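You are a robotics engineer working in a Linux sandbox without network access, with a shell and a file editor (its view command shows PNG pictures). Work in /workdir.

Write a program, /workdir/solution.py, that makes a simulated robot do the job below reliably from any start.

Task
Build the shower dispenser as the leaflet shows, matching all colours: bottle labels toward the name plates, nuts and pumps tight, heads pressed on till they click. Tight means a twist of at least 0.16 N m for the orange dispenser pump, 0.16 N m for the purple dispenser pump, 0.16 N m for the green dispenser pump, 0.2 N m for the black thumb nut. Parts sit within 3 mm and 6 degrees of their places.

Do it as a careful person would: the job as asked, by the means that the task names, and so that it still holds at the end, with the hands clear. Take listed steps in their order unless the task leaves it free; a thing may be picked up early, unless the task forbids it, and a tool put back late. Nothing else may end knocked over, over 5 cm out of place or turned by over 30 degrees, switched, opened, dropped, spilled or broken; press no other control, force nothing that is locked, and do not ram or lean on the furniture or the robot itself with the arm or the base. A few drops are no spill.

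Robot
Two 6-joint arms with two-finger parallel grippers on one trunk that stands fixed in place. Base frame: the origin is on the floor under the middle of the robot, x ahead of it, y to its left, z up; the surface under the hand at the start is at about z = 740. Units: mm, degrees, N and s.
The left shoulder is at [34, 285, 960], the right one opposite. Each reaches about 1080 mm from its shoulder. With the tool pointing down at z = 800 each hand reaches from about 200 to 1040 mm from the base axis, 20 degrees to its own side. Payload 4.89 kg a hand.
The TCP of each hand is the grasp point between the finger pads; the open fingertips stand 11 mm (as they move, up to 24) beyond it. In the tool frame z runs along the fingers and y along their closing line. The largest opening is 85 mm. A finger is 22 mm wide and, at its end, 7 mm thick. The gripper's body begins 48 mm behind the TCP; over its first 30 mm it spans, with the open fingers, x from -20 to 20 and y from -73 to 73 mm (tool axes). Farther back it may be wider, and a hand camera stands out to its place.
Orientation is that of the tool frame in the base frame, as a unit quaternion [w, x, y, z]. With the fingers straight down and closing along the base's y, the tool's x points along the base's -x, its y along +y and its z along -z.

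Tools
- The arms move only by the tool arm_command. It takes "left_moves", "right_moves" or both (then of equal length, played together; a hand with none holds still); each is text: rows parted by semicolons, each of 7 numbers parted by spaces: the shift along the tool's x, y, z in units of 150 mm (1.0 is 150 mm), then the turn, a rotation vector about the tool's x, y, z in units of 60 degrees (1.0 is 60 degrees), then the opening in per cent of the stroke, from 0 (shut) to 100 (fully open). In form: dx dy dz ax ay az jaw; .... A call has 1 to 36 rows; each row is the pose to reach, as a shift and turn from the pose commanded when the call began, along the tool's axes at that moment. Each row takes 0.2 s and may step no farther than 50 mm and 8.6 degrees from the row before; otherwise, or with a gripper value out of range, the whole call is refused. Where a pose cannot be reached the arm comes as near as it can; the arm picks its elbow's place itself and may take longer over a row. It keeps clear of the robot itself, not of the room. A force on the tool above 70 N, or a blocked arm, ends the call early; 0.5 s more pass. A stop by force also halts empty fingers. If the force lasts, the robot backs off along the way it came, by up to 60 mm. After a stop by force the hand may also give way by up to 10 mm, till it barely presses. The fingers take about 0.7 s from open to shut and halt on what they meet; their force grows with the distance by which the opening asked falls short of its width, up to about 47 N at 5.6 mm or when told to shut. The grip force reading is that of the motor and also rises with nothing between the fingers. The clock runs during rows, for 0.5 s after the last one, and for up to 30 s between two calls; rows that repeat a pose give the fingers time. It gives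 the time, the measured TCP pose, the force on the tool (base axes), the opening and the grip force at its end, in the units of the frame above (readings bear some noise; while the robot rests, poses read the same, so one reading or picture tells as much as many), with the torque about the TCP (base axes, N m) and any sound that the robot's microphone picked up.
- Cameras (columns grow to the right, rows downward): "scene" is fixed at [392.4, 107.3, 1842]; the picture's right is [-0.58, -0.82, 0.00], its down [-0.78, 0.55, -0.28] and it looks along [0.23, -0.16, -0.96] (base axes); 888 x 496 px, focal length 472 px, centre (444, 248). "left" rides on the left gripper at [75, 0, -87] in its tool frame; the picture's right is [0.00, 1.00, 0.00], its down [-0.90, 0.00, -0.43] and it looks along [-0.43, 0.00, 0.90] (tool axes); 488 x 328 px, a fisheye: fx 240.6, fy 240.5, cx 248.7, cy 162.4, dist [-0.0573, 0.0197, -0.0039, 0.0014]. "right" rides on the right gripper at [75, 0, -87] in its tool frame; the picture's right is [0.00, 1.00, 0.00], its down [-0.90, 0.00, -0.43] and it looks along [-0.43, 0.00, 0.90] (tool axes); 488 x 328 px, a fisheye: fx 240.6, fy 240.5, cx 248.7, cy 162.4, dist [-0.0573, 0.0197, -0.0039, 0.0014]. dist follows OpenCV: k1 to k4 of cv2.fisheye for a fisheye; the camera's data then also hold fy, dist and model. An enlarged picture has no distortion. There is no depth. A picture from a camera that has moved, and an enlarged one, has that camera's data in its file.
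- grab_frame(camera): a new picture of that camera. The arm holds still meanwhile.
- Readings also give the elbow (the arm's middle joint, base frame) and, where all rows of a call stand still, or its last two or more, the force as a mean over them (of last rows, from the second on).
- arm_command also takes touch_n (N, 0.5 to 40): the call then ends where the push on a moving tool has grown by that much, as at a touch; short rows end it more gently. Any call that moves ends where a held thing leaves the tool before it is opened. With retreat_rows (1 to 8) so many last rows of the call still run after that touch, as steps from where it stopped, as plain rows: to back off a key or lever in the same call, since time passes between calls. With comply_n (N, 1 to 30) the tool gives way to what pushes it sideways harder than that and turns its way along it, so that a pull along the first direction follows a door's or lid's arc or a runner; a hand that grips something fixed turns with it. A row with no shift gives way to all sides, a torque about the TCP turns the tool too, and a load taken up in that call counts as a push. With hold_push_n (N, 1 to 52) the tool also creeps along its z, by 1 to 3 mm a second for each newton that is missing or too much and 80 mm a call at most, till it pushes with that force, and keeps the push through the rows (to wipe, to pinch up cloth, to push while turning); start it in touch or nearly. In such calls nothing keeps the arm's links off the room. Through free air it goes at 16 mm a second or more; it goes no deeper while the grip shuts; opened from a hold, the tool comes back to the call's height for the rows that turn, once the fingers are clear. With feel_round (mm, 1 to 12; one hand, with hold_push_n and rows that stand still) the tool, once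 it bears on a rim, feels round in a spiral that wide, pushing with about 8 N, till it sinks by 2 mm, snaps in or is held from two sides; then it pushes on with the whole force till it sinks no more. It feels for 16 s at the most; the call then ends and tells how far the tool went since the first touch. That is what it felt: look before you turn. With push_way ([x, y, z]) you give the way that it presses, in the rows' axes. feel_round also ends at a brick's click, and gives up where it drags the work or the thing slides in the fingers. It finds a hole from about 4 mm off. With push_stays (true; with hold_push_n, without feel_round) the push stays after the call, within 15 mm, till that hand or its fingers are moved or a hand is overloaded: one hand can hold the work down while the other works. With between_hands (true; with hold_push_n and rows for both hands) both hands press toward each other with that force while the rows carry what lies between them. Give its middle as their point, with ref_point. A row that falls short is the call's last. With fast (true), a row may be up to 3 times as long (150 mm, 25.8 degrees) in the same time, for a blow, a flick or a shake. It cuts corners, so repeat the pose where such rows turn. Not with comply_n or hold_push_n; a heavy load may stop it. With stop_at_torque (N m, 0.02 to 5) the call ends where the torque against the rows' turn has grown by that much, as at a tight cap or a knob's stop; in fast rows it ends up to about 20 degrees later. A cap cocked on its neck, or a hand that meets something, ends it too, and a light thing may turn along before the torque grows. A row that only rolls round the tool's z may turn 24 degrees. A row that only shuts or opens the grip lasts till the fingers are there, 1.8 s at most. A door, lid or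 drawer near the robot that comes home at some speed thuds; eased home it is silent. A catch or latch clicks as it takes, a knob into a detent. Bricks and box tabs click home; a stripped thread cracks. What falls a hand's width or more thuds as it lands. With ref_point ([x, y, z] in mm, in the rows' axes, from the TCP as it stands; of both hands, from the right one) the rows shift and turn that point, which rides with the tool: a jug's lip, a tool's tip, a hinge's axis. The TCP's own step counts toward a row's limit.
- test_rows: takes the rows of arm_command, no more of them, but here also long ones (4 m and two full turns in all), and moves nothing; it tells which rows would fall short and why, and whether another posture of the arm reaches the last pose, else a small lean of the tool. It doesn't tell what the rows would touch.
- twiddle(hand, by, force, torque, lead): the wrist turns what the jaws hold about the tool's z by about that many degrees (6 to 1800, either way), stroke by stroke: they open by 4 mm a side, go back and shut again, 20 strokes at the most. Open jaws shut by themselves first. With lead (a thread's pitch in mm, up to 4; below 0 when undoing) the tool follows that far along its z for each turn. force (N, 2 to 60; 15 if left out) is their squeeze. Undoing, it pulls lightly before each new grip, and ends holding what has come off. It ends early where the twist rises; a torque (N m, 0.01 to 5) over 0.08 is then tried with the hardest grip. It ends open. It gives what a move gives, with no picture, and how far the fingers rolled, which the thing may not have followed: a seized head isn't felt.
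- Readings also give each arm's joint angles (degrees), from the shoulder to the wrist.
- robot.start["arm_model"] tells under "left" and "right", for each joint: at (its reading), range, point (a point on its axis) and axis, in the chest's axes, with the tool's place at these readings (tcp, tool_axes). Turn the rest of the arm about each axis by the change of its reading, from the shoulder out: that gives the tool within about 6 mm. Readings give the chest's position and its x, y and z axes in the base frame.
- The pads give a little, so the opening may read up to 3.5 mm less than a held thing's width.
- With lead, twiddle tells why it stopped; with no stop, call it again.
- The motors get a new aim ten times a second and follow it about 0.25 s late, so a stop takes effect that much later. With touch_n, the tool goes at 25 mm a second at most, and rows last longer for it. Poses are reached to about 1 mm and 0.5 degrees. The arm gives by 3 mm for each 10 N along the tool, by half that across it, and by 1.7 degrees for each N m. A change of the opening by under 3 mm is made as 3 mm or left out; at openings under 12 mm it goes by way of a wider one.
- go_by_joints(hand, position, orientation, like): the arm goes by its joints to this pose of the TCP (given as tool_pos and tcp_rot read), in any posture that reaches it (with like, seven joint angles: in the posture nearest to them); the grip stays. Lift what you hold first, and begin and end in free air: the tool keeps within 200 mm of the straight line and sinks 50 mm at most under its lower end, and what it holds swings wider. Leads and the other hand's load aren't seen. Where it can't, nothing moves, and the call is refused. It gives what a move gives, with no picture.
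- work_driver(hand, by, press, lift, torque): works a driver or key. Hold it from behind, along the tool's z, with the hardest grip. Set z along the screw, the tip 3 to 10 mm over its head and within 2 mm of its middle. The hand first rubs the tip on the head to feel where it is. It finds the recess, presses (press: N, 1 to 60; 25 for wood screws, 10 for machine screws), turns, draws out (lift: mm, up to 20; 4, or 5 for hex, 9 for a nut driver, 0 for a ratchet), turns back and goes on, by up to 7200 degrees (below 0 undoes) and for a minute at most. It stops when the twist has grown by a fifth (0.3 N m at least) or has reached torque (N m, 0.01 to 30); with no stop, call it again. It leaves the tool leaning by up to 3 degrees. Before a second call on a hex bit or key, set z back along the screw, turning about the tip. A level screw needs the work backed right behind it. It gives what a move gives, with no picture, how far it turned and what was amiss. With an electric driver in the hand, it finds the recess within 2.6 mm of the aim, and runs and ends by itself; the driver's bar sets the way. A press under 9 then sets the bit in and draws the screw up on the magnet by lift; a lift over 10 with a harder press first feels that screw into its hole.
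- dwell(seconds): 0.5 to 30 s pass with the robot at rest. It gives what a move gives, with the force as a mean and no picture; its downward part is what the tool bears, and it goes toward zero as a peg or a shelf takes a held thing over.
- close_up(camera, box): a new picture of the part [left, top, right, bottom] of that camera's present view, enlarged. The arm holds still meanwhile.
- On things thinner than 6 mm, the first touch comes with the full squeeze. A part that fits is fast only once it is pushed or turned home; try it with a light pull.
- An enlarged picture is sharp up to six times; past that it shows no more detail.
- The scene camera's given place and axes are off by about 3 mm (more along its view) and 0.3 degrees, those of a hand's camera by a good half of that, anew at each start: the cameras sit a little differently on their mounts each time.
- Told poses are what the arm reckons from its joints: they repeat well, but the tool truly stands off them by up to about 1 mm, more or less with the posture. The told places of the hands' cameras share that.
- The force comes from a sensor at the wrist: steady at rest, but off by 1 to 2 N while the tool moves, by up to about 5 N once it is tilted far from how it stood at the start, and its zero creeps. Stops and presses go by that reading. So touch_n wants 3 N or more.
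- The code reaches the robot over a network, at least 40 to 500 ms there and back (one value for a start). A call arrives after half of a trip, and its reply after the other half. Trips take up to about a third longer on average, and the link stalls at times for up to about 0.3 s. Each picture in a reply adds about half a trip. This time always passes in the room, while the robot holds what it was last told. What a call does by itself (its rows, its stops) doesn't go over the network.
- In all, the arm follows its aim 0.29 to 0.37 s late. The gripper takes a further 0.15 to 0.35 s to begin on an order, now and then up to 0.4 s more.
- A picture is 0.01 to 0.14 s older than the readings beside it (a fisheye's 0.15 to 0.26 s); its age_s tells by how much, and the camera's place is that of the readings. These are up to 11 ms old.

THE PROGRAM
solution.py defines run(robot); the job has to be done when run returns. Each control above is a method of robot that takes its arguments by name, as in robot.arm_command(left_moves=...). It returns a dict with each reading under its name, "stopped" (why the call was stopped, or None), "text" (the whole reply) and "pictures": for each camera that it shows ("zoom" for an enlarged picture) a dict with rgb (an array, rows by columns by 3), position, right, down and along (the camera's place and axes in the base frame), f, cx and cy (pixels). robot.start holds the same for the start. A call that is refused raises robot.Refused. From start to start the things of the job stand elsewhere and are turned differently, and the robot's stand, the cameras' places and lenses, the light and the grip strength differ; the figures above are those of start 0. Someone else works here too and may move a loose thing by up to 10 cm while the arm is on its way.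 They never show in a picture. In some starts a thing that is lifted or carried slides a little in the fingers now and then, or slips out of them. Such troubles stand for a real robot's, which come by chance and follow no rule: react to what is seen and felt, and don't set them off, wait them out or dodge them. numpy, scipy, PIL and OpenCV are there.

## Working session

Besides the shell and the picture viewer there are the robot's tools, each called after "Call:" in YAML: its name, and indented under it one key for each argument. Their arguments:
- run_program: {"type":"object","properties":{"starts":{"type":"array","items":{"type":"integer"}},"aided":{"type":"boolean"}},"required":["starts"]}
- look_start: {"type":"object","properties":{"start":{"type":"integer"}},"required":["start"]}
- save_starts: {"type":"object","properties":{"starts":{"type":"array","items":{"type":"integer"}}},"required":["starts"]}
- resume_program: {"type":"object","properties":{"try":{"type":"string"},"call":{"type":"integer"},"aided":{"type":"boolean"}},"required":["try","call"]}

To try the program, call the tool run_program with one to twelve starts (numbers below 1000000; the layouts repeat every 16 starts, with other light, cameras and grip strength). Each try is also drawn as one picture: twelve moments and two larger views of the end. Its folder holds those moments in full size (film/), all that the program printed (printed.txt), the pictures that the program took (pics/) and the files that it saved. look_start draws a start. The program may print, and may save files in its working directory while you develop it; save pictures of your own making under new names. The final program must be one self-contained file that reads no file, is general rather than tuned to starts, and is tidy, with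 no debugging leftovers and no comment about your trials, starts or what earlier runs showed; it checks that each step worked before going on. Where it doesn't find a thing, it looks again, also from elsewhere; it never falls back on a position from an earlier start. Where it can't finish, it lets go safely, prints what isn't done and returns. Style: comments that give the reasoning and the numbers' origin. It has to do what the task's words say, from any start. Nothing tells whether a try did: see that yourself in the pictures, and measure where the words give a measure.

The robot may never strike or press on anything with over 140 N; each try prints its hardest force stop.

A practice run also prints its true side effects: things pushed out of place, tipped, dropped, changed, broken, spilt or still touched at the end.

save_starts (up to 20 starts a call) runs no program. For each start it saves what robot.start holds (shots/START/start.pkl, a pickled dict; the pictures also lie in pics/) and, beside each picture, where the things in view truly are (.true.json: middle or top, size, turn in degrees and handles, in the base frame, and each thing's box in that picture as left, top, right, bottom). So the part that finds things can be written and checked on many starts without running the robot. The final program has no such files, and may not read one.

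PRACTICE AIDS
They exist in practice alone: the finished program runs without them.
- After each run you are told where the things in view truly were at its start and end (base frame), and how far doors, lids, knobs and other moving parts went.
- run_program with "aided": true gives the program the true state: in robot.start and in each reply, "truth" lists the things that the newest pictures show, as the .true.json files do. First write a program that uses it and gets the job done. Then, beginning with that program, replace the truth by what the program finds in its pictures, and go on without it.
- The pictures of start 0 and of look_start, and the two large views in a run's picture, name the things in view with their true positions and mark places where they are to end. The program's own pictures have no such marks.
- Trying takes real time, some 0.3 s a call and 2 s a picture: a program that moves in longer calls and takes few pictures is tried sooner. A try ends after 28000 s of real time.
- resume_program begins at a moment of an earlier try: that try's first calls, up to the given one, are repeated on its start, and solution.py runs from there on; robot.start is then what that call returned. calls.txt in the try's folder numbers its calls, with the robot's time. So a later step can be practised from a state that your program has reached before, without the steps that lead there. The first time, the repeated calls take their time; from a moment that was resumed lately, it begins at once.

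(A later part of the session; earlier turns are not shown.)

```bash
cd /workdir/dev; cat src/60_bench.py
```

```text
# ---------------------------------------------------------------------------------------------
# The bench: what is where, and the looking that it takes to know
# ---------------------------------------------------------------------------------------------

KIT = {(shape, colour): 1 for shape in (BOTTLE, PUMP, HEAD) for colour in COLOURS}
KIT.update({(SPACER, None): 2, (BAR, None): 1, (NUT, "black"): 2})
HOLDERS = {SPACER: PEGS_AT, BAR: [BAR_AT], PUMP: RACK_SEATS}
TABLE_HEIGHT = 740.0  # as described; the hand cameras measure it
# Places high over the table, and forward leans, from which the left hand looks for the board.
LOOKOUTS = [((480, 150, 1230), 17), ((540, 60, 1200), 5)]

# Tool poses over the board for the left hand, mirrored for the right: x, y, z, yaw and lean.
# Turning the hand shows how its camera is turned and shifted, leaning it how far forward it sits.
CALIBRATION_POSES = [((-130, 0, 210), 0, (0, 0, 0)), ((-30, 40, 210), -90, (0, 0, 0)),
                     ((-30, -40, 210), 90, (0, 0, 0)), ((0, 130, 190), 0, (-30, 0, 0)),
                     ((-130, 0, 180), 90, (0, -30, 0))]
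# Wide views: two that cover a half of the table, then those that see behind the rack, into the
# far corners and past whatever stands in the way.
SURVEY_POSES = [((-10, 150, 340), 0, (0, 12, 0)), ((-10, 400, 340), 0, (0, 12, 0))]
FURTHER_POSES = [((190, 290, 250), 0, (0, 0, 0)), ((-60, 0, 280), 0, (0, 0, 0)),
                 ((150, 430, 260), 90, (15, 0, 0)), ((-80, 430, 280), 0, (25, 0, 0)),
                 ((120, 60, 230), 0, (0, -10, 0)), ((-160, 270, 230), 0, (0, -15, 0)),
                 ((220, 420, 260), 0, (10, -20, 0))]


def ball(middle, radius):
    return middle + radius * np.vstack([np.eye(3), -np.eye(3), np.zeros(3)])


class Bench:
    def __init__(self, robot):
        self.robot = robot
        self.arms = [Arm(robot, "left"), Arm(robot, "right")]
        self.board = self.leaflet = self.bracket = self.colours = None
        self.loose, self.fitted = [], {}
        self.scene_camera = Camera()
        self.notes = []  # the scene camera's picture and the map before each pick

    # -- The map ------------------------------------------------------------------------------

    @property
    def floor(self):
        return self.board[2, 3]

    def ground(self):
        return [Thing(BOARD, self.board), Thing(TABLE, self.board)]

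    def others(self, without=None):
        things = [Thing(WOODWORK, self.board), Thing(WALLS, self.board), self.leaflet, self.bracket,
                  *self.loose, *self.fitted.values()]
        return [thing for thing in things if thing is not without]

    def of_kind(self, shape, colour):
        return [t for t in self.loose if t.shape is shape and t.colour == colour]

    def missing(self):
        known = collections.Counter((t.shape, t.colour) for t in [*self.loose, *self.fitted.values()])
        return [kind for kind, count in KIT.items() if known[kind] < count]

    def replace(self, old, new):
        self.loose = [t for t in self.loose if t is not old] + ([new] if new else [])
        return new

    # -- Getting about ------------------------------------------------------------------------

    @staticmethod
    def parking(arm):
        """High, beside the trunk: out of the other arm's way and of the scene camera's."""
        return tool_down((330, 370 * arm.sign, 1100))

    def nearest_arm(self, point):
        return self.arms[int(point[1] < self.board[1, 3])]

    def park(self, arm):
        if norm(arm.T[:3, 3] - self.parking(arm)[:3, 3]) > 20:
            self.travel(arm, self.parking(arm), alone=False)

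    def travel(self, arm, goal, opening=FULL_OPEN, load=None, alone=True):
        """Takes the hand to a pose, with the other arm out of the way."""
        if alone:
            self.park(self.arms[arm is self.arms[0]])
        way = self.way_to(arm, goal, opening, load)
        if way is None and arm.way_in:  # out of a tight spot by the way it came
            back, arm.way_in = arm.way_in[::-1], []
            arm.go(*back)
            way = self.way_to(arm, goal, opening, load)
        if way is None:
            arm.mishaps.append(goal)
            raise Trouble(f"no way for the {arm.side} arm")
        arm.way_in = []
        if load is None:
            arm.go(*way, opening=opening)
            arm.way_in = way[-2:]
        else:  # a load stays up, to be let down by touch
            arm.go(*way[:-1])
            arm.way_in = way[-2:-1]

    def way_to(self, arm, goal, opening, load):
        """The corners of a clear way, if need be by the parking place; or None."""
        obstacles = Obstacles(self.ground() + self.others())
        openings = (arm.width, opening if load is None else arm.width)
        for stops in ([goal], [self.parking(arm), goal]):
            legs = [route(arm, obstacles, self.floor, a, b, openings, load) for a, b in zip([arm.T] + stops, stops)]
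            if all(legs):
                return [T for _, corners in legs for T in corners]
        return None

    def over_board(self, arm, place, yaw, lean):
        mirror = vec(1, arm.sign, 1)
        return self.board @ tool_down(mirror * place, yaw * arm.sign, mirror * lean * arm.sign)

    def viewpoint(self, arm, points, screens, earlier, facing):
        """A tool pose from which the camera sees some points unhidden, and from a new side."""
        middle, radius = points.mean(0), np.linalg.norm(points - points.mean(0), axis=1).max()
        obstacles = Obstacles(self.ground() + self.others())
        screens = [t for t in screens if Obstacles([t]).gaps(middle[None], 250.0)[0] < 250]
        points, spread = points[::len(points) // 40 + 1], min(13, 3 + radius / 8)
        yaw_now = yaw_and_lean(arm.T)[0]

        def sides():
            for azimuth, zenith in itertools.product(range(0, 360, 30), (15, 28, 42, 58)):
                way = turn(azimuth * Z) @ turn(zenith * Y) @ Z
                # The fingertips are 100 mm under the camera, and are to clear a standing bottle.
                eye = middle + way * max(175 + 1.6 * radius, (self.floor + 245 - middle[2]) / way[2])
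                apart = min([norm(swing(way, unit(e - middle))) for e in earlier] + [50])
                yield (0.3 * abs(zenith - 28) + (50 - apart)
                       + (0 if facing is None else 200 * max(0, 0.45 - way @ facing))), eye

        def sight_lines(eye):
            entry = np.min([t.entry(eye, points - eye) for t in screens] + [np.full(len(points), np.inf)], 0)
            yield 100 * np.mean(entry < 0.99) + 15 * np.mean(np.isfinite(entry)), eye

        def stances(eye):
            way = unit(middle - eye)
            for yaw, lean in itertools.product(range(-135, 136, 45), (0, 0.5, 1)):
                R = tool_down(eye, yaw, lean * swing(-Z, way))[:3, :3]
                x, y, z = way @ R
                ahead, aside = np.degrees(np.arctan2([-x, abs(y)], z))
                T = pose(eye - R @ CAMERA[:3, 3], R)
                # Between -13 and 37 degrees from the tool's axis no finger is in the picture.
                if -12 + spread < ahead < 37 - spread and aside < 33 and arm.reaches(T):
                    effort = abs(yaw - yaw_now) / 12 + norm(T[:3, 3] - arm.T[:3, 3]) / 50 + 14 * lean
                    yield effort + arm.dislike(T), T

        def has_room(T):
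            if min(obstacles.hand_gap(T, FULL_OPEN), obstacles.arm_gap(arm, T)) > 18:
                yield 0, T

        T = cheapest(sides(), sight_lines, stances, has_room, patience=300)
        if T is None:
            raise Trouble("no place to look from")
        return T

    def study(self, arm, points, subject=None, earlier=(), count=2, facing=None):
        """Adds close views of some points, which belong to the subject if that is on the map."""
        views, screens = list(earlier), self.others(subject)
        middle, radius = points.mean(0), np.linalg.norm(points - points.mean(0), axis=1).max()
        for _ in range(count):
            self.travel(arm, self.viewpoint(arm, points, screens, [v.eye for v in views], facing))
            views.append(arm.look(ball(middle, radius + 28)).behind(screens, self.ground()))
        return views

    def overview(self):
        """The scene camera's picture, with the arms out of its way."""
        for arm in self.arms:
            self.park(arm)
        picture = self.robot.grab_frame(camera="scene")["pictures"]["scene"]
        return View(picture, self.scene_camera, [thing for arm in self.arms for thing in arm.outline()])

    def take_note(self):
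        """Keeps a record of how things stand, to tell later where a lost part has gone."""
        self.notes.append((self.overview().rgb.astype(np.uint8), self.others()))

    # -- First bearings -----------------------------------------------------------------------

    def take_bearings(self):
        """Finds the board, the leaflet and the bracket, and learns the cameras' errors."""
        for arm in self.arms:
            arm.go(at_height(arm.T, max(arm.T[2, 3], 1040)), self.parking(arm), opening=FULL_OPEN)
        scene = self.overview().behind([])
        views = [scene]
        table = np.array([(x, y, TABLE_HEIGHT) for x in (400, 1100) for y in (-520, 520)])
        for place, lean in LOOKOUTS:
            for arm in self.arms:
                arm.camera.error = np.eye(4)
                arm.go(tool_down(vec(1, arm.sign, 1) * place, 0, -lean * Y))
                views.append(arm.look(table).behind([]))
                arm.go(self.parking(arm))
            try:
                self.board = find_board(views, TABLE_HEIGHT + BOARD_THICK)
                self.leaflet = find_leaflet(views, self.board)
                self.bracket = Thing(BRACKET, self.board @ pose(BRACKET_AT))
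                level = np.mean([self.calibrate(arm) for arm in self.arms])
                break
            except Trouble as trouble:
                print(trouble)
                for arm in self.arms:
                    self.park(arm)
        else:
            raise Trouble("nothing can be done without the bracket")
        self.board, self.bracket = at_height(self.board, level), self.bracket.at(at_height(self.bracket.T, level))
        in_scene = fit(Thing(BOARD, self.board), [scene], ON_TABLE, (12, 9, 6, 5)).T
        self.scene_camera.error = inverse(scene.told) @ self.board @ inverse(in_scene) @ scene.told

    def calibrate(self, arm):
        """Learns a hand camera's errors on the bar and the bracket; gives the board's level."""
        views = []
        for stance in CALIBRATION_POSES:
            self.travel(arm, self.over_board(arm, *stance))
            corners = [(x, y, z) for x, z in ((-135, 20), (95, 0), (45, 125)) for y in (-140, 140)]
            views.append(arm.look(apply(self.board, corners)).behind([]))
        both = Thing(Shape([BOARD.blocks[0]], [BAR.marks + BAR_AT, BRACKET.marks + BRACKET_AT], slice(0)), self.board)
        both = fit(slide(both, views, (24, 24, 0), 2)[0], views, LEVEL, (5, 4, 3))
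        bar, bracket = Thing(BAR, both.T @ pose(BAR_AT)), Thing(BRACKET, both.T @ pose(BRACKET_AT))
        bar, = calibrate([bar], views, arm.camera, (4, 3, 2, 1.5))
        bracket = slide(bracket.at(at_height(bracket.T, bar.T[2, 3] - BAR_AT[2])), views, (4, 4, 0), 0.5)[0]
        bar, bracket = calibrate([bar, bracket], views, arm.camera, (1.5, 1.2, 1, 1, 1))
        if support(bracket, views) < 0.5:
            raise Trouble("the bracket is not to be seen")
        self.bracket, self.board = bracket, bracket.T @ pose(-BRACKET_AT)
        bare = apply(self.board, [(x, y, 0) for x in range(-60, -10, 5) for y in range(-120, 121, 10)])
        arm.camera.tint = np.median(np.vstack([sample(v.chroma, v.project(bare)[None])[0] for v in views]), axis=0)
        self.colours = plate_colours(bracket, views[0])
        return self.floor

    # -- Finding parts ------------------------------------------------------------------------

    def at_rest(self, thing, views):
        """Sets a thing exactly upright, if it is nearly so on the board, the table or its holder."""
        T = thing.T
        if thing.shape in (SPACER, BAR) and T[2, 2] < 0:  # these are the same either way up
            T = T @ pose(2 * thing.shape.bulk, turn(180 * Y))
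        levels = self.floor + vec(0, -BOARD_THICK, *[at[2] for at in HOLDERS.get(thing.shape, [])])
        level = levels[np.abs(levels - T[2, 3]).argmin()]
        if tilt_of(T) > 4 or abs(level - T[2, 3]) > 3.5:
            return thing.at(T)
        return fit(thing.at(upright((*T[:2, 3], level), yaw_of(T))), views, ON_TABLE, (1.5, 1, 1))

    def measure(self, arm, thing):
        """Looks closely at a loose thing and updates the map; None if it is not there."""
        views = self.study(arm, thing.points, thing)
        found = None
        if not thing.colour or self.in_holder(thing):
            guess = fit(slide(thing, views, (6, 6, 0), 1.0)[0], views, FREE, CLOSING_IN[2:])
            found = guess if plain_to_see(guess, views) else None
        found = found or recognise(thing.shape, thing.colour, views, thing.middle, self.ground() + self.others(thing))
        found = self.replace(thing, found and self.at_rest(found, views))
        if found and found.shape is BOTTLE:
            found = self.replace(found, self.turned_to_label(arm, found, views))
        return found

    def in_holder(self, thing):
        return any(norm(apply(self.board, at) - thing.T[:3, 3]) < 8 for at in HOLDERS.get(thing.shape, []))

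    def turned_to_label(self, arm, bottle, views):
        """The same bottle, with its frame's x on the side that bears the label."""
        for attempt in range(4):
            signs = label_signs(bottle, views)
            open_sides = [k for k in range(4) if signs[k] is None]
            best = max(range(4), key=lambda k: signs[k] or 0)
            if (signs[best] or 0) > 0.2 or len(open_sides) == 1:
                quarter = best if (signs[best] or 0) > 0.2 else open_sides[0]
                return bottle.at(bottle.T @ upright((0, 0, 0), 90 * quarter))
            normals = [bottle.T[:3, :3] @ turn(90 * k * Z) @ X for k in open_sides or range(4)]
            normals = [n for n in normals if n[2] > -0.7]
            views = self.study(arm, bottle.points, bottle, views, 1, normals[attempt % len(normals)])
        raise Trouble(f"the {bottle.colour} bottle's label is not to be seen")

    def wide_view(self, arm, stance):
        """A view of the table from a stance, drawn in toward the shoulder if out of reach."""
        T, obstacles = self.over_board(arm, *stance), Obstacles(self.others())
        for _ in range(12):
            if arm.reaches(T) and min(obstacles.hand_gap(T, FULL_OPEN), obstacles.arm_gap(arm, T)) > 20:
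                break
            T = shifted(T, 20 * unit(vec(1, 1, 0) * (self.board[:3, 3] + (-400, 200 * arm.sign, 0) - T[:3, 3])))
        self.travel(arm, T)
        corners = [(x, y, 350) for x in (-300, 140) for y in (-230, 230)]
        return arm.look(apply(arm.T, corners))

    def table_in(self, view):
        """A mask of the table, short of its edges and the walls' shadows."""
        x, y, _ = np.moveaxis(apply(inverse(self.board), view.on_level(view.pixels(), self.floor - BOARD_THICK)), 2, 0)
        return (x > TABLE_FRONT + 6) & (x < 500) & (abs(y) < TABLE_SIDE - 40) & ~view.draw(view.hand, 5)

    def sightings(self, view):
        """Patches of colour on the table that no known thing explains: (area, colour, point)."""
        scale = float(view.scale(view.on_level(view.centre, self.floor)))
        found = []
        for colour in sorted({colour for _, colour in self.missing() if colour}):
            alike = [t for t in self.others() if t.shape is not WALLS and (
                colour == "black" or t.colour == colour or t.shape is LEAFLET_ROOM
                or t.shape is (WOODWORK if colour == "orange" else None))]
            plates = [] if len(self.fitted) > 5 else [Thing(Shape(BRACKET.blocks[3:4]), self.bracket.T)]
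            unexplained = (view.paint(colour, scale) > 0.5) & ~view.draw(alike + plates, 3 + 3 * scale)
            for uv, area, mask in blobs(unexplained & self.table_in(view), scale):
                point = view.on_level(uv, self.floor + (45 if area > 1500 else 5))
                merit = nut_likeness(view, mask, point) if colour == "black" else area - 60
                found.append((merit, colour, point))
        return found

    def examine(self, kinds, point, radius, hint=None):
        """Looks closely at a sighting, and puts it on the map if it is one of these kinds."""
        try:
            views = self.study(self.nearest_arm(point), ball(point, radius))
        except Trouble as trouble:
            return print("passing over a sighting:", trouble)
        for shape, colour in kinds:
            thing = recognise(shape, colour, views, point, self.ground() + self.others(), hint)
            if thing and all(norm(thing.middle - t.middle) > 12 for t in [*self.loose, *self.fitted.values()]):
                return self.loose.append(self.at_rest(thing, views))

    def check_holders(self, views):
        """Puts on the map the spacers, bar and pumps that are in their holders."""
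        for shape, places in HOLDERS.items():
            for place in places:
                T = self.board @ pose(place)
                colours = [colour for s, colour in self.missing() if s is shape]
                if not colours or any(norm(t.T[:3, 3] - T[:3, 3]) < 15 for t in self.loose):
                    continue
                if shape is PUMP:
                    paints = {c: max(paint_on(Thing(PUMP, T, c), v) or 0 for v in views) for c in COLOURS}
                    # The rack's wood has something of orange, so the other colours go first.
                    colour = max(paints, key=lambda c: paints[c] * (0.3 if c == "orange" else 1))
                    if colour not in colours:
                        continue
                self.loose.append(Thing(shape, T, colour if shape is PUMP else None))
                if self.notes:  # by now it may well be empty
                    self.measure(self.nearest_arm(T[:3, 3]), self.loose[-1])

    def follow_colours(self, views):
        """Examines what these views show of the missing parts, the largest first."""
        for thing in self.loose:
            paints = [paint_on(thing, v.behind(self.others(thing))) for v in views if thing.colour]
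            if max((p for p in paints if p is not None), default=1) < 0.1:
                self.replace(thing, None)
        tried = []
        while True:
            fresh = [s for view in views for s in self.sightings(view)
                     if s[0] > 0 and all(s[1] != colour or norm(s[2] - point) > 25 for colour, point in tried)]
            if not fresh:
                return
            merit, colour, point = max(fresh, key=lambda s: s[0])
            tried.append((colour, point))
            kinds = [(shape, colour) for shape in (BOTTLE, NUT, HEAD, PUMP) if (shape, colour) in self.missing()]
            self.examine(kinds, point, 65 if merit > 1500 else 25)

    def follow_changes(self, shape, colour):
        """Seeks a part where the table looks different than it did, from the latest note back.

        A pixel's noise is up to 7 %, a part's soft shadow up to 20 %.
        """
        known, tried = self.others(), []
        view = self.overview().behind(known, self.ground())
        scale, table = float(view.scale(self.board[:3, 3])), self.table_in(view)
        for earlier, things in self.notes[::-1]:
            # The part may well lie across its old place, so that is left in.
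            moved = [t for these, those in ((known, things), (things, known)) for t in these
                     if all(u.shape is not t.shape or norm(u.middle - t.middle) > 5 for u in those)
                     and (these is known or (t.shape, t.colour) != (shape, colour))]
            change = view.changes(earlier) * table * ~view.draw(moved, 5 * scale)
            patches = [b for b in blobs(change > 0.07, scale, 8) if b[1] > 150 and change[b[2]].max() > 0.2]
            for uv, _, mask in sorted(patches, key=lambda b: -b[1]):
                point = view.eye + view.ray(uv) * (np.median(view.depth[mask]) - 8)
                if (shape, colour) not in self.missing() or len(tried) > 5:
                    return
                if all(norm(point - p) > 25 for p in tried):
                    tried.append(point)
                    close = np.linalg.norm(view.pixels() - uv, axis=2) < (shape.radius + 30) * scale
                    self.examine([(shape, colour)], point, shape.radius + 8, ([view], [(change > 0.07) & close]))

    def survey(self, wanted):
        """Looks the table over; goes on in further ways while a wanted kind is missing."""
        views = [self.wide_view(arm, stance) for arm in self.arms[::-1] for stance in SURVEY_POSES]
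        self.check_holders(views)
        self.follow_colours(views)
        for kind in wanted:
            if self.notes and kind in self.missing():
                self.follow_changes(*kind)
        for stance, arm in itertools.product(FURTHER_POSES, self.arms[::-1]):
            if any(colour and (shape, colour) in self.missing() for shape, colour in wanted):
                self.follow_colours([self.wide_view(arm, stance)])

    def locate(self, shape, colour, near):
        """The loose part of a kind that is nearest to a point, freshly measured."""
        for searched in (False, False, True):
            if not self.of_kind(shape, colour):
                self.survey([(shape, colour)])
                searched = True
            thing = min(self.of_kind(shape, colour), key=lambda t: norm(t.middle - near), default=None)
            thing = thing and self.measure(self.nearest_arm(thing.middle), thing)
            if thing:
                return thing
            if searched:
                break
        raise Trouble("it is not to be found")
```

```bash
cd /workdir/dev; cat src/00_head.py src/10_shapes.py
```

```text
"""Builds the three-bottle shower dispenser of the leaflet.

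Order of the leaflet: bottles, spacer tubes, lock bar, thumb nuts, pumps, heads.
Each part is found by fitting its shape to pictures of the hand cameras, gripped where the
hand has room, measured again in the fingers, fitted by touch and then checked.

Units: mm, degrees, N, N m. A pose is a 4 x 4 matrix in the robot's base frame.
"""
import collections
import contextlib
import copy
import functools
import heapq
import itertools
import re

import cv2
import numpy as np
from scipy.spatial.transform import Rotation


class Trouble(Exception):
    """A step did not work out; whoever catches it looks again and retries."""


# ---------------------------------------------------------------------------------------------
# Poses
# ---------------------------------------------------------------------------------------------

X, Y, Z = np.eye(3)
DOWN = np.diag([-1.0, 1.0, -1.0])  # fingers down, closing along y, camera on the robot's side


def vec(*values):
    return np.array(values, float)


def norm(v):
    return float(np.linalg.norm(v))


def unit(v):
    return v / max(norm(v), 1e-9)


def wrap(angle, period=360.0):
    return (angle + period / 2) % period - period / 2


def turn(rotvec):
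    """Rotation matrix of a rotation vector in degrees."""
    return cv2.Rodrigues(np.radians(np.asarray(rotvec, float)))[0]


def turn_of(R):
    """Rotation vector, in degrees, of a rotation matrix."""
    return np.degrees(Rotation.from_matrix(R).as_rotvec())


def swing(a, b):
    """The smallest turn (rotation vector) that takes the unit vector a to b."""
    axis = np.cross(a, b)
    angle = np.degrees(np.arctan2(norm(axis), a @ b))
    return angle * (unit(axis) if norm(axis) > 1e-9 else X)


def pose(p=(0, 0, 0), R=None):
    T = np.eye(4)
    T[:3, 3] = p
    if R is not None:
        T[:3, :3] = R
    return T


def upright(p, yaw=0.0):
    return pose(p, turn(yaw * Z))


def inverse(T):
    return pose(-T[:3, :3].T @ T[:3, 3], T[:3, :3].T)


def apply(T, points):
    return np.asarray(points, float) @ T[:3, :3].T + T[:3, 3]


def shifted(T, by):
    return pose(T[:3, 3] + by, T[:3, :3])


def at_height(T, z):
    return shifted(T, (z - T[2, 3]) * Z)


def tilt_of(T):
    """Angle between a thing's own z and the vertical."""
    return float(np.degrees(np.arccos(np.clip(T[2, 2], -1, 1))))


def heading(v):
    return float(np.degrees(np.arctan2(v[1], v[0])))


def yaw_of(T):
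    """Heading of a thing's own x once the thing is set upright the shortest way."""
    return heading(turn(swing(T[:3, 2], Z)) @ T[:3, 0])


def tool_down(p, yaw=0.0, lean=(0, 0, 0)):
    """A tool pose: fingers down, turned by yaw, then leant about a level rotation vector."""
    return pose(p, turn(lean) @ turn(yaw * Z) @ DOWN)


def yaw_and_lean(T):
    lean = swing(-Z, T[:3, 2])
    return heading(-(turn(-lean) @ T[:3, 0])), lean


# ---------------------------------------------------------------------------------------------
# Shapes. All sizes are measured on the kit, in pictures from known camera places.
# ---------------------------------------------------------------------------------------------

def box_distance(points, half, radius):
    """Signed distance of points from a centred box whose upright edges are rounded."""
    d = np.abs(points) - half
    x, y, z = d[..., 0] + radius, d[..., 1] + radius, d[..., 2]
    side = np.hypot(np.maximum(x, 0), np.maximum(y, 0)) + np.minimum(np.maximum(x, y), 0) - radius
    return np.hypot(np.maximum(side, 0), np.maximum(z, 0)) + np.minimum(np.maximum(side, z), 0)


class Block:
    """A convex piece: a box whose upright edges are rounded (a cylinder, if fully so).

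    bevel rounds off the (bottom, top) edges; it shows in pictures but is too small to count
    for collisions.
    """

    def __init__(self, x, y, z, radius=0.0, bevel=(0.0, 0.0)):
        self.centre = np.mean([x, y, z], axis=1)
        self.half = np.ptp(np.array([x, y, z], float), axis=1) / 2
        self.radius = radius
        self.slack = 0.15 + 0.5 * max(*bevel, radius if radius < self.half[0] else 0)
        steps = 1 if radius == 0 else 3 if radius < 3 else 8
        angles = np.radians([90 * (q + (i + 0.5) / steps) for q in range(4) for i in range(steps)])
        out = np.c_[np.cos(angles), np.sin(angles)]
        rim = self.centre[:2] + np.sign(out) * (self.half[:2] - radius) + out * radius
        rings = []
        for level, inward, size in ((min(z), 1, bevel[0]), (max(z), -1, bevel[1])):
            for a in np.radians([0, 45, 90] if size else [0]):
                height = level + inward * size * (1 - np.sin(a))
                rings.append(np.c_[rim - out * size * (1 - np.cos(a)), np.full(len(rim), height)])
        self.points = np.vstack(rings)

    def entry(self, eye, rays):
        """After how many ray lengths each ray enters this piece; infinite if it misses.

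        Eye and rays are in the owner's frame. The piece is shrunk a little, so that it does not
        hide its own edges.
        """
        start, half = eye - self.centre, self.half - self.slack
        rays = np.where(np.abs(rays) < 1e-9, 1e-9, rays)
        a, b = (-half - start) / rays, (half - start) / rays
        enter, leave = np.minimum(a, b).max(1), np.maximum(a, b).min(1)
        if self.radius >= self.half[0]:
            square = (rays[:, :2] ** 2).sum(1)
            mid = -(rays[:, :2] @ start[:2]) / square
            root = np.sqrt(np.maximum(mid ** 2 - (start[:2] @ start[:2] - half[0] ** 2) / square, 0))
            enter, leave = np.maximum(enter, mid - root), np.minimum(leave, mid + root)
        return np.where(leave > np.maximum(enter, 0), enter, np.inf)


def about(middle, half):
    return middle - half, middle + half


def rod(diameter, z, at=(0, 0), bevel=(0.0, 0.0)):
    r = diameter / 2
    return Block(about(at[0], r), about(at[1], r), z, r, bevel)


def ring(diameter, z, at=(0, 0), count=20):
    """A level circle as short segments."""
    a = np.linspace(0, 2 * np.pi, count + 1)
    r = diameter / 2 / np.cos(np.pi / count)  # so that the segments' middles lie on the circle
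    corners = np.c_[at[0] + r * np.cos(a), at[1] + r * np.sin(a), np.full(count + 1, z)]
    return np.stack([corners[:-1], corners[1:]], 1)


def trace(corners, z, step=6.0):
    """A level polyline as short segments."""
    segments = []
    for a, b in zip(corners, corners[1:]):
        ends = np.linspace((*a, z), (*b, z), int(norm(np.subtract(a, b)) / step) + 2)
        segments.append(np.stack([ends[:-1], ends[1:]], 1))
    return np.vstack(segments)


def oblong(x, y, z, step=6.0):
    return trace([(x[0], y[0]), (x[1], y[0]), (x[1], y[1]), (x[0], y[1]), (x[0], y[0])], z, step)


def skin(blocks, spacing):
    """Points spread over the blocks, to test them against obstacles."""
    points = []
    for b in blocks:
        axes = [np.linspace(c - h, c + h, int(2 * h / spacing) + 2) for c, h in zip(b.centre, b.half)]
        grid = np.stack(np.meshgrid(*axes), -1).reshape(-1, 3)
        depth = box_distance(grid - b.centre, b.half, b.radius)
        points.append(grid[(depth > -0.7 * spacing) & (depth < 0.01)])
        if b.radius:
            points.append(b.points[::2])
    return np.vstack(points)


class Shape:
    """Convex blocks, of which some count as outline, and further sharp edges (marks)."""

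    def __init__(self, blocks, marks=(), outlined=slice(None)):
        self.blocks, self.outlined = blocks, blocks[outlined]
        self.marks = np.vstack(marks) if marks else np.zeros((0, 2, 3))
        self.points = np.vstack([b.points for b in blocks])
        self.bulk = np.average([b.centre for b in blocks], 0, [b.half.prod() for b in blocks])
        self.radius = np.linalg.norm(self.points - self.bulk, axis=1).max()

    def skin(self):
        return skin(self.blocks, 12)


BAY_Y = (58.0, 0.0, -58.0)
STUD_Y = (104.0, -104.0)
PLATE_TOP, STUD_TOP = 5.0, 121.0

# A part's frame: z along its axis, up when fitted; x toward its label or nozzle.
# Its first block is the one that bears its colour.
BOTTLE = Shape([Block((-22, 22), (-22, 22), (0, 92), 3.5, (1.8, 0.3)),
                rod(22.5, (92, 120), bevel=(0, 1.6))], [ring(17, 120)])
SPACER = Shape([rod(15, (0, 95))], [ring(15, 95), ring(9.6, 95)])
BAR = Shape([Block((-20, 20), (-118, 118), (0, 8))],
            [oblong((-20, 20), (-118, 118), 8)] + [ring(24.8, 8, (0, y)) for y in BAY_Y]
            + [ring(9.6, 8, (0, y), 12) for y in STUD_Y], outlined=slice(0))
NUT = Shape([rod(25.7, (3.8, 14)), rod(16.5, (0, 3.8))],
            [ring(25.7, 14), ring(9.5, 14, count=14), ring(9.5, 0, count=14), ring(16.5, 0)])
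PUMP = Shape([rod(32.8, (0, 17)), rod(8, (17, 34), bevel=(0, 1.0)), rod(5, (-66, 0))],
             [ring(32.8, 17), ring(6, 34, count=12)])
HEAD = Shape([rod(21, (0, 19), bevel=(0, 2.2)),
              Block((9, 24.8), (-3.8, 3.8), (12.3, 18), 1.2, (1.2, 1.2))],
             [ring(18.1, 19), ring(20.8, 0), ring(10, 0, count=12)])

# The bracket's frame: origin under its middle, x away from the name plates, y along it.
BRACKET = Shape([rod(8, (PLATE_TOP, STUD_TOP), (0, y), (0, 1.2)) for y in STUD_Y]
                + [Block((-30, 30), (-118, 118), (0, PLATE_TOP)),
                   Block((-30, -23), (-87, 87), (PLATE_TOP, 22)),
                   Block((23, 30), (-87, 87), (PLATE_TOP, 34))]
                + [Block((-23, 23), about(y, half), (PLATE_TOP, 20))  # the walls between the bays
                   for y, half in ((-84, 3), (-29, 6), (29, 6), (84, 3))],
                [ring(5.6, STUD_TOP, (0, y), 12) for y in STUD_Y]
                + [trace([(-29.3, 89 * s), (-29.3, 117.3 * s), (29.3, 117.3 * s), (29.3, 89 * s)],
                         PLATE_TOP, 4.0) for s in (1, -1)], outlined=slice(2))

# The parts board's frame: origin in the middle of its top, axes as the bracket's.
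BOARD_HALF, BOARD_THICK = vec(165, 390), 9.0
BRACKET_AT, BAR_AT = vec(45, 0, 0), vec(-95, 0, 12)
PEGS_AT = (vec(0, 230, 0), vec(0, 310, 0))
RACK_SEATS = [vec(110, y, 76) for y in (-214, -280, -346)]
BOARD = Shape([Block(about(0, BOARD_HALF[0]), about(0, BOARD_HALF[1]), (-BOARD_THICK, 0))],
              [oblong(about(0, BOARD_HALF[0]), about(0, BOARD_HALF[1]), 0, 15.0)], outlined=slice(0))
WOODWORK = Shape([Block(about(110, 22), about(-280, 98), (68, 76))]  # the rack for the pumps
                 + [Block(about(110, 22), about(y, 5), (0, 68)) for y in (-187, -373)]
                 + [Block(about(45 + x, 6), about(y, 15), (0, 6))  # the stops round the bracket
                    for x in (-37, 37) for y in (-99, 99)]
                 + [Block(about(45, 20), about(y, 6), (0, 6)) for y in (-125, 125)]
                 + [Block(about(-95, 25), about(y, 5), (0, 12)) for y in (-81, 81)]  # under the bar
                 + [rod(8, (0, 14), at[:2]) for at in PEGS_AT])
# The table ends 215 mm before the board's middle and 700 mm to either side, close to walls.
TABLE_FRONT, TABLE_SIDE = -215.0, 700.0
TABLE = Shape([Block((TABLE_FRONT, 620), about(0, TABLE_SIDE), (-BOARD_THICK - 100, -BOARD_THICK))])
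WALLS = Shape([Block((-900, 900), (s * (TABLE_SIDE + 5), s * 900), (-700, 900)) for s in (1, -1)]
              + [Block((600, 900), (-900, 900), (-700, 900))])

# The leaflet is an A3 card that leans back by 27 degrees. Its frame: origin in the middle of its
# lower edge, x up the card, z out of its face.
LEAFLET = Shape([Block((0, 297), (-210, 210), (-4, 0))], [oblong((0, 297), (-210, 210), 0, 12.0)],
                outlined=slice(0))
LEAFLET_LEAN = turn(-63 * Y)
# Wide views place it to about 15 mm.
LEAFLET_ROOM = Shape([Block((-20, 320), (-232, 232), (-60, 18))])


# The gripper, in its tool frame. The sizes are those of the robot's description.
CAMERA = pose((75, 0, -87), np.array([[0, 1, 0], [-0.9026, 0, -0.4305], [-0.4305, 0, 0.9026]]).T)
FULL_OPEN = 85.0
# The robot's trunk, in the base frame. The wrist is kept 110 mm off it: its own 60 mm and the
# margin at which the robot refuses to go on.
TRUNK = Block((-130, 110), (-330, 330), (0, 1050))


def tip_reach(opening):
    """How far the fingertips stand beyond the TCP: 11 mm open, 24 mm nearly shut.

    The fingers swing on 57 mm links, which stand straight at an opening of 11 mm.
    """
    return np.sqrt(57.4 ** 2 - (opening / 2 - 5.5) ** 2) - 32.9


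def finger_blocks(opening):
    """Both fingers: tip, upper half of the pad and the links up to the gripper's body."""
    tip, y = tip_reach(opening), opening / 2
    blocks = []
    for s in (1, -1):
        blocks += [Block((-11, 11), (s * y, s * (y + 8)), (tip - 16, tip)),
                   Block((-11, 11), (s * y, s * (y + 14)), (tip - 38, tip - 16)),
                   Block((-19, 19), (s * min(y + 3, 25), s * (y + 33)), (-48, tip - 38))]
    return blocks


HAND_BODY = [Block((-20, 20), (-73, 73), (-78, -48)), rod(80, (-150, -78)),
             Block((55, 98), (-22, 22), (-118, -72)), Block((35, 75), (-12, 12), (-135, -100))]


class Thing:
    """A shape at a pose."""

    def __init__(self, shape, T, colour=None):
        self.shape, self.T, self.colour = shape, T, colour

    def at(self, T):
        return Thing(self.shape, T, self.colour)

    @property
    def points(self):
        return apply(self.T, self.shape.points)

    @property
    def middle(self):
        return apply(self.T, self.shape.bulk)

    def entry(self, eye, rays):
        eye, rays = apply(inverse(self.T), eye), rays @ self.T[:3, :3]
        return np.min([b.entry(eye, rays) for b in self.shape.blocks], axis=0)
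```

```bash
cd /workdir/dev; cat src/20_arm.py; cat build.sh spy.py hooks.py drop.py
```

```text
# ---------------------------------------------------------------------------------------------
# Arms
# ---------------------------------------------------------------------------------------------

# roll is the last joint's angle and balls are points along the links. spare tells how far the arm
# is from its limits: 1 stands for 5 degrees at a joint, or 10 mm from full stretch or the trunk.
Posture = collections.namedtuple("Posture", "roll balls spare")
OUT_OF_REACH = Posture(0.0, None, -np.inf)


class Arm:
    """One arm: its kinematics, and moves given as poses in the base frame."""

    # Link lengths, read off arm_model: upper arm, forearm, sideways offset of the wrist,
    # wrist link, and from the wrist's crossing point to the TCP.
    UPPER, FORE, OFFSET, WRIST, HAND = 425.0, 392.0, 134.0, 100.0, 242.0
    ROLL_LIMIT = 168.0  # the last joint stops at 175

    def __init__(self, robot, side):
        self.robot, self.side = robot, side
        self.sign = 1 if side == "left" else -1
        model = robot.start["arm_model"][side]
        self.shoulder = vec(*robot.start["chest position"]) + model["point"][0]
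        self.ranges = np.array(model["range"], float)
        self.lens = robot.start["pictures"][side]
        self.camera = Camera()
        self.heard = ""
        self.way_in = []  # the last poses by which the hand came down from free air
        self.mishaps = []  # poses that it failed to reach, or to grip at
        self.read(robot.start)
        self.jaw = min(self.width, FULL_OPEN)

    def read(self, reply):
        w, x, y, z = reply[self.side + "_tcp_rot"]
        self.T = pose(reply[self.side + "_tool_pos"], Rotation.from_quat([x, y, z, w]).as_matrix())
        self.width = reply[self.side + "_gripper_width"]
        self.force = vec(*reply[self.side + "_ft_force"])
        self.torque = vec(*reply[self.side + "_ft_torque"])
        self.stopped, self.text = reply["stopped"], reply["text"]
        self.heard += "".join(line for line in self.text.split("\n") if line.startswith("heard"))

    def solve(self, T):
        """Inverse kinematics, elbow up."""
        z = T[:3, 2]
        crossing = T[:3, 3] - self.HAND * z
        reach = crossing - self.shoulder
        if norm(reach[:2]) < 2 * self.OFFSET:
            return OUT_OF_REACH
        bearing = np.radians(heading(reach)) + self.sign * np.arcsin(self.OFFSET / norm(reach[:2]))
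        ahead = vec(np.cos(bearing), np.sin(bearing), 0)
        left = vec(-ahead[1], ahead[0], 0)
        link = unit(np.cross(z, left))
        wrist = crossing - self.WRIST * link + self.sign * self.OFFSET * left
        span = wrist - self.shoulder
        cosine = (span @ span - self.UPPER ** 2 - self.FORE ** 2) / (2 * self.UPPER * self.FORE)
        if abs(cosine) > 1:
            return OUT_OF_REACH
        bend = np.arccos(cosine)
        upper = (np.arctan2(span @ ahead, span[2])
                 - np.arctan2(self.FORE * np.sin(bend), self.UPPER + self.FORE * cosine))
        pitch = upper + bend - np.arctan2(link @ ahead, link[2]) + np.pi / 2
        elbow = self.shoulder + self.UPPER * (np.sin(upper) * ahead + np.cos(upper) * Z)
        corner = crossing - self.WRIST * link
        balls = np.array([crossing + 70 * z, crossing, crossing - 25 * z, corner, corner - 25 * link,
                          *np.linspace(wrist, elbow, 5)])
        angles, (low, high) = np.degrees([upper, bend, pitch]), self.ranges[[1, 3, 4]].T
        spare = min(*(angles - low) / 5, *(high - angles) / 5, (1 - abs(cosine)) / 0.05,
                    (box_distance(balls - TRUNK.centre, TRUNK.half, 0).min() - 110) / 10,
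                    (0.95 - abs(z @ left)) / 0.05)  # the last is the wrist's singularity
        return Posture(np.degrees(np.arctan2(-T[:3, 1] @ link, -T[:3, 0] @ link)), balls, spare)

    def reaches(self, T):
        """Whether a pose is in reach, with enough to spare for later corrections."""
        posture = self.solve(T)
        return posture.spare > 1.2 and abs(posture.roll) < self.ROLL_LIMIT

    def dislike(self, T):
        """A cost for poses like those that went wrong, so that a retry is made another way."""
        return 40 * sum(norm((T - bad)[:3, 3]) < 60 and norm((T - bad)[:3, :3]) < 0.45 for bad in self.mishaps)

    def line(self, start, end, step, angle, spare):
        """Poses along a straight line, or None. The hand turns the way that its roll allows."""
        (yaw0, lean0), (yaw1, lean1) = yaw_and_lean(start), yaw_and_lean(end)
        shift, short = end[:3, 3] - start[:3, 3], wrap(yaw1 - yaw0)
        for spin in (short, short - np.copysign(360, short)):
            count = int(max(norm(shift) / step, (abs(spin) + norm(lean1 - lean0)) / angle)) + 1
            poses = [tool_down(start[:3, 3] + f * shift, yaw0 + f * spin, lean0 + f * (lean1 - lean0))
                     for f in np.arange(count + 1) / count]
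            rolls, _, spares = zip(*map(self.solve, poses))
            rolls = np.abs(np.unwrap(rolls, period=360))
            # An arm that starts near a limit may go on, as long as it gets no nearer.
            if (min(spares) > min(spare, spares[0] - 0.1)
                    and rolls.max() < max(self.ROLL_LIMIT + 4, rolls[0] + 1)):
                return poses[1:]
        return None

    def call(self, control, **arguments):
        try:
            self.read(getattr(self.robot, control)(**arguments))
        except self.robot.Refused as refusal:
            raise Trouble(f"{control} was refused: {refusal}")

    def play(self, rows, **options):
        """Plays rows of (pose, opening). True if they all ran."""
        while rows:
            back, lines = inverse(self.T), []
            for T, jaw in rows[:36]:
                step = back @ T
                rotvec = turn_of(step[:3, :3])
                if norm(rotvec) > 170:  # a rotation vector flips at half a turn
                    break
                numbers = [*step[:3, 3] / 150, *rotvec / 60, 100 * jaw / FULL_OPEN]
                lines.append(" ".join(f"{n:.5f}" for n in numbers))
                self.jaw = jaw
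            self.call("arm_command", **{self.side + "_moves": ";".join(lines)}, **options)
            if self.stopped:
                return False
            rows = rows[len(lines):]
        return True

    def move(self, *goals, step=42.0, opening=None, **options):
        """Goes through the goals in straight lines. True if nothing stopped it.

        The arm follows about 0.35 s late, so two rows of rest at each goal keep it from
        cutting the corner. A new opening is taken up after the first goal.
        """
        rows, here, jaw = [], self.T, self.jaw
        for goal in goals:
            line = self.line(here, goal, step, 7.5, spare=0.1)
            if line is None:
                raise Trouble(f"the {self.side} arm cannot go that way")
            if goal is goals[-1] or not np.allclose(here, goal):
                rows += [(T, jaw) for T in line + [goal] * 2]
            here, jaw = goal, jaw if opening is None else opening
        return self.play(rows, **options)

    def go(self, *goals, **options):
        """A move through free air, which has to arrive; what a push has left over is made up."""
        for way in (goals, goals[-1:]):
            if not self.move(*way, **options):
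                break
            off = inverse(goals[-1]) @ self.T
            if norm(off[:3, 3]) < 4 and norm(turn_of(off[:3, :3])) < 3:
                return
        if "left the tool" not in self.text:
            self.mishaps.append(goals[-1])
        raise Trouble(f"the {self.side} arm did not arrive: {self.stopped or 'out of reach'}")

    def set_jaw(self, opening):
        """A row that only works the grip lasts till the fingers are there."""
        self.play([(self.T, min(opening, FULL_OPEN))] * 2)

    def look(self, points):
        """An enlarged picture of these points by the hand's camera."""
        picture = self.robot.close_up(camera=self.side, box=zoom_box(self, points))["pictures"]["zoom"]
        return View(picture, self.camera, [Thing(Shape(finger_blocks(self.width) + HAND_BODY[:1]), self.T)])

    def outline(self):
        """Things that between them take in the whole arm."""
        balls = self.solve(self.T).balls
        return [Thing(Shape(finger_blocks(self.width) + HAND_BODY), self.T)] + [
            Thing(Shape([rod(140, (-65, 65))]), pose(p)) for p in [*balls, *np.linspace(balls[-1], self.shoulder, 5)]]


#!/bin/bash
# build.sh [extra dev files]: the sources, then whatever overrides them for an experiment
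cd /workdir/dev; cat src/*.py "$@" > ../solution.py; python3 -m py_compile ../solution.py && wc -l ../solution.py


# ======================= development only =======================
import pickle, time, traceback, io, os, sys
NAMES={n:globals()[n] for n in 'BOTTLE SPACER BAR NUT PUMP HEAD BRACKET LEAFLET_ROOM WOODWORK BOARD'.split()}
def nm(t): return (t.colour or '')[:3]+'-'+[n for n,s in NAMES.items() if s is t.shape][0].lower()
def shp(n):
    for k,sh in (('bottle',BOTTLE),('spacer',SPACER),('bar',BAR),('nut',NUT),('head',HEAD),('dispenser pump',PUMP),('bracket',BRACKET)):
        if k in n: return sh
LIMIT=2700
class Spy:
    n=0; pics=0; clock=0; truth=[]; out=None
    def __init__(s,robot):
        s.robot=robot; s.start=robot.start; s.Refused=robot.Refused; s.f=open('replies.pkl','wb'); s.keep('start',{},robot.start,True)
    def keep(s,name,k,r,full=False):
        Spy.clock=r.get('clock',Spy.clock)
        if r.get('truth'): Spy.truth=r['truth']
        q=dict(r)
        if not full: q['pictures']={c:{a:b for a,b in p.items() if a!='rgb'} for c,p in r.get('pictures',{}).items()}
        pickle.dump((Spy.n,name,k,q),s.f); s.f.flush()
    def __getattr__(s,name):
        def f(**k):
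            try: r=getattr(s.robot,name)(**k)
            except s.robot.Refused as e:
                Spy.n+=1; pickle.dump((Spy.n,name,k,str(e)),s.f); note('REFUSED',name,e); raise
            Spy.n+=1
            for p in r.get('pictures',{}).values(): p['k']=Spy.pics; Spy.pics+=1
            s.keep(name,k,r)
            if Spy.clock>LIMIT and not hasattr(Spy,'over'): Spy.over=1; raise TimeoutError
            ex=[l[:150] for l in r['text'].split('\n') if l and not l.startswith(('left_','right_','chest','clock','left j','right j','stopped in row','stops so far','hardest press'))]
            if name in('arm_command','twiddle','dwell') and (ex or r['stopped']):
                h=k.get('hand') or ('left' if 'left_moves' in k else 'right')
                note('   .',name[:4],h[0],r[h+'_tool_pos'],'F',r[h+'_ft_force'],'w',r[h+'_gripper_width'],'|'.join(ex))
            return r
        return f
def note(*a):
    if Spy.out is None: Spy.out=open('dev.txt','w')
    print(f'{Spy.n:4d} {Spy.clock:6.0f}',*a,file=Spy.out,flush=True)
def r1(v): return '('+' '.join('%.1f'%x for x in np.ravel(v))+')'
def vs(t):
    if t is None: return 'None'
    p=t.shape.points; c=apply(t.T,(p.min(0)+p.max(0))/2)
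    s=f'{nm(t)} {r1(c)} yaw {yaw_of(t.T):.1f} tilt {tilt_of(t.T):.1f}'
    tr=[x for x in Spy.truth if shp(x['name']) is t.shape and (t.colour is None or t.colour in x['name'])]
    if tr:
        x=min(tr,key=lambda x:norm(c-x['centre'])); per={BOTTLE:360,HEAD:360,BAR:180,BRACKET:180}.get(t.shape)
        s+=f" | err {r1(c-x['centre'])}"+(f" dyaw {wrap(yaw_of(t.T)-x['yaw']+90,per):.1f}" if per else '')+f" ttilt {x['tilt']}"
    return s
def spy(cls,name,after):
    old=getattr(cls,name) if cls else globals()[name]
    def f(*a,**k):
        t0=time.process_time()
        try: r=old(*a,**k)
        except Trouble as e:
            note('  !',name,e); raise
        msg=after(r,*a,**k)
        if msg is not None: note(name,msg,*(['cpu %.1f'%(time.process_time()-t0)] if time.process_time()-t0>2 else []))
        return r
    if cls: setattr(cls,name,f)
    else: globals()[name]=f
class P(pickle.Pickler):
    ids={}
    def persistent_id(s,o):
        if isinstance(o,Spy): return 'robot'
        if isinstance(o,np.ndarray) and o.dtype==np.uint8 and o.ndim==3 and o.size>1e6 and id(o) in P.ids: return ('rgb',P.ids[id(o)])
        if isinstance(o,View): return ('view',o.meta,o.camera.error.copy(),o.camera.tint.copy(),[(t.T,t.shape.blocks[0].centre[1]*2-8) for t in o.hand if len(o.hand)==1],np.minimum(np.dstack([o.depth,o.screen])[2::4,2::4],6e4).astype("f2"))
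        if isinstance(o,type) and globals().get(o.__name__) is o and o.__module__==Job.__module__: return 'class '+o.__name__
        if isinstance(o,Shape):
            for n,x in NAMES.items():
                if x is o: return n
def unpickler(f,robot=None,folder=None):
    class U(pickle.Unpickler):
        def persistent_load(s,i):
            if i[0]=='rgb':
                files=sorted((x for x in os.listdir(folder+'/pics') if x.endswith('png') and not x.startswith('000_')),key=lambda x:int(x.split('_')[0]))
                return cv2.imread(f'{folder}/pics/{files[i[1]]}')[...,::-1].copy()
            if i[0]=='view':
                _,meta,err,tint,hand,depth=i; c=Camera(); c.error,c.tint=err,tint
                files=sorted((x for x in os.listdir(folder+'/pics') if x.endswith('png') and not x.startswith('000_')),key=lambda x:int(x.split('_')[0]))
                v=View(dict(meta,rgb=cv2.imread(f"{folder}/pics/{files[meta['k']]}")[...,::-1].copy()),c,[Thing(Shape(finger_blocks(w)+HAND_BODY[:1]),T) for T,w in hand])
                d=cv2.resize(depth.astype("f4"),v.light.shape[::-1],interpolation=cv2.INTER_NEAREST); v.depth,v.screen=(d,d) if d.ndim==2 else (d[...,0],d[...,1]); v.file=files[meta['k']]; return v
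            return robot if i=='robot' else globals()[i[6:]] if i.startswith('class ') else NAMES[i]
    return U(f)
_init=View.__init__
def _vi(self,picture,*a): _init(self,picture,*a); self.meta={k:v for k,v in picture.items() if k!='rgb'}
View.__init__=_vi
_look=Arm.look
def _lk(self,points): Spy.view=_look(self,points); return Spy.view
Arm.look=_lk
def case(kind,*data):
    with open(f'case_{kind}_{Spy.n:04d}_{len(case.seen)}.pkl','wb') as f: P(f).dump((Spy.truth,*data))
    case.seen.append(kind)
case.seen=[]
_support=support
def support(thing,views):
    support.last=_support(thing,views); return support.last
support.last=0

_tn=Bench.take_note
def take_note(self): _tn(self); P.ids[id(self.notes[-1][0])]=Spy.pics-1
Bench.take_note=take_note
spy(Bench,'calibrate',lambda r,b,a:f'{a.side} level {r:.2f} {vs(b.bracket)} cam {r1(a.camera.error[:3,3])} {r1(turn_of(a.camera.error[:3,:3])*10)}/10 sup {support.last:.2f} {b.colours} tint {r1(a.camera.tint*100)}')
spy(None,'recognise',lambda r,s,c,v,n,l,hint=None:case('rec',s,c,v,n,l,r,hint) or (f'{vs(r)} sup {support(r,v):.2f}' if r else f'no {nm(Thing(s,None,c))} at {r1(n)}'))
spy(Bench,'survey',lambda r,b,*a:f'loose {len(b.loose)} missing {[nm(Thing(s,None,c)) for s,c in b.missing()]}')
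spy(Bench,'measure',lambda r,b,a,t:f'{a.side} {vs(r)} sup {support.last:.2f}')
def _pl(r,*a,**k):
    if not r: return 'none'
    x,y=yaw_and_lean(r.thing.T@r.grip.G),yaw_and_lean(r.goal@r.grip.G)
    return f'{r.arm.side} w {r.grip.width} open {r.opening} tip {r1(apply(r.grip.G,tip_reach(r.grip.width)*Z))} yaw/lean {x[0]:.0f} {norm(x[1]):.0f} -> {y[0]:.0f} {norm(y[1]):.0f}'
spy(Job,'plan',_pl)
spy(Job,'measure_seat',lambda r,j,a,s:f'{r1(r[:3,3])} yaw {yaw_of(r):.1f} vs nominal {r1((r-j.bench.bracket.T@s.seat)[:3,3])} sup {support.last:.2f}')
_watch=Hold.watch
def watch(h):
    before=h.part.copy(),None if h.sighted is None else h.sighted.copy()
    try: _watch(h)
    except Trouble as e: note('  ! watch',e); raise
    case('watch',h.thing,h.grip,h.arm.T,before,h.part,Spy.view)
    d=h.part@inverse(before[0])
    note('watch',f'w {h.arm.width}','' if np.allclose(d,np.eye(4)) else f'SLIP {r1((h.part-before[0])[[0,2],3])} {r1(turn_of(d[:3,:3])[1])}',f'sup {support(h.thing.at(h.arm.T@h.sighted),[Spy.view.behind([])]):.2f}',vs(h.thing.at(h.arm.T@h.part)))
Hold.watch=watch
spy(Job,'lower',lambda r,j,*a,**k:f'{r:.1f}')
_pts=plain_to_see
def plain_to_see(thing,views):
    plain_to_see.last=(thing,views); return _pts(thing,views)
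def _in(r,j,s):
    t,v=plain_to_see.last; case('insp',j.bench.fitted[s.name],v,t)
    return f'{s.name}: high {r[0]:.1f} turned {r[1]:.1f} {vs(t)} sup {support(t,v):.2f} paint {[round(paint_on(t,x) or -1,2) for x in v] if t.colour else ""}'
spy(Job,'inspect',_in)
for _n in 'pick carry insert tighten press rearrange let_go regrip put_down'.split(): spy(Job,_n,lambda *a,**k:None)
spy(Job,'align',lambda r,j,*a:f'{a[1:]}')
_survey=Bench.survey; _wide=Bench.wide_view; _over=Bench.overview; _fc=Bench.follow_changes; _ex=Bench.examine
def keep_truth():
    for t in Spy.truth:
        if not any(u['name']==t['name'] and norm(vec(*u['centre'])-t['centre'])<6 for u in Spy.truths): Spy.truths.append(t)
Spy.truths=[]
def wide_view(self,arm,stance): v=_wide(self,arm,stance); keep_truth(); return v
def overview(self): v=_over(self); keep_truth(); Spy.scene=v; return v
def survey(self,wanted):
    Spy.truths=[]; _survey(self,wanted)
    for shape,colour in wanted[:len(wanted)==1]:
        for t in Spy.truths:
            if shp(t['name']) is shape and (colour is None or colour in t['name']): note('  truth',t['name'],t['yaw'],t['tilt'],'rel',r1(apply(inverse(self.board),t['centre'])))
def follow_changes(self,*kind):
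    known=self.others(); note('  changes'); _fc(self,*kind); case('chg',kind,Spy.scene,self.notes,known,self.board,Spy.truths)
def examine(self,kinds,point,radius,hint=None):
    note('  examine',r1(apply(inverse(self.board),point)),radius); return _ex(self,kinds,point,radius,hint)
Bench.survey,Bench.wide_view,Bench.overview,Bench.follow_changes,Bench.examine=survey,wide_view,overview,follow_changes,examine
spy(None,'find_board',lambda r,v,l:case('board',v,r) or r1(r[:3,3])+' %.1f'%yaw_of(r))
spy(None,'find_leaflet',lambda r,v,b:case('leaf',v,r) or r1(apply(inverse(b),r.T[:3,3]))+' %.0f'%heading(r.T[:3,1]))
_push=Job.push
def push(arm,forces,stir=0.0):
    r=_push(arm,forces,stir); note('  push',forces,stir,'z',arm.T[2,3].round(1),'F',arm.force,r); return r
Job.push=staticmethod(push)
_fit_part=Job.fit_part
def fit_part(self,step):
    note('=====',step.name)
    if not self.hold:
        with open(f'state_{Spy.n}.pkl','wb') as f: P(f).dump(self)
    return _fit_part(self,step)
Job.fit_part=fit_part
_run=run
def run(robot):
    try: _run(Spy(robot))
    except Exception: note(traceback.format_exc()); print(traceback.format_exc(limit=-2))
    print('clock',Spy.clock,'calls',Spy.n)
# ---- fault injection, practice only ----
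LIMIT=4200
class Drop:
    rng=None; seen=set(); armed=False; trials=0
    P={BOTTLE:0.2,SPACER:0.5,BAR:0.6,NUT:0.4,PUMP:0.4,HEAD:0.4}
_place=Job.place
def place(self,step):
    if Drop.rng is None: Drop.rng=np.random.default_rng(int(abs(self.bench.robot.start['left_tool_pos'][0]*1000+self.bench.board[0,3]*77)))
    Drop.step=step
    if step.name not in Drop.seen:
        Drop.seen.add(step.name); Drop.armed=Drop.rng.random()<Drop.P[step.shape]
    return _place(self,step)
Job.place=place
_carry=Job.carry
def carry(self,goal):
    if not Drop.armed: return _carry(self,goal)
    Drop.armed=False; hold=self.hold; arm=hold.arm
    self.bench.park(self.bench.arms[arm is self.bench.arms[0]])
    def play(rows,**o):
        del arm.play
        k=int(Drop.rng.uniform(0.15,0.85)*len(rows))
        arm.play(rows[:k]+[(T,hold.grip.width+8) for T,_ in (rows+rows[-1:]*5)[k:k+5]])
        note('DROP',nm(hold.thing),f'row {k} of {len(rows)}',r1(arm.T[:3,3])); Drop.kind=hold.thing.shape,hold.thing.colour
        raise Trouble('dropped on purpose; left the tool')
    arm.play=play
    _carry(self,goal)
Job.carry=carry
```

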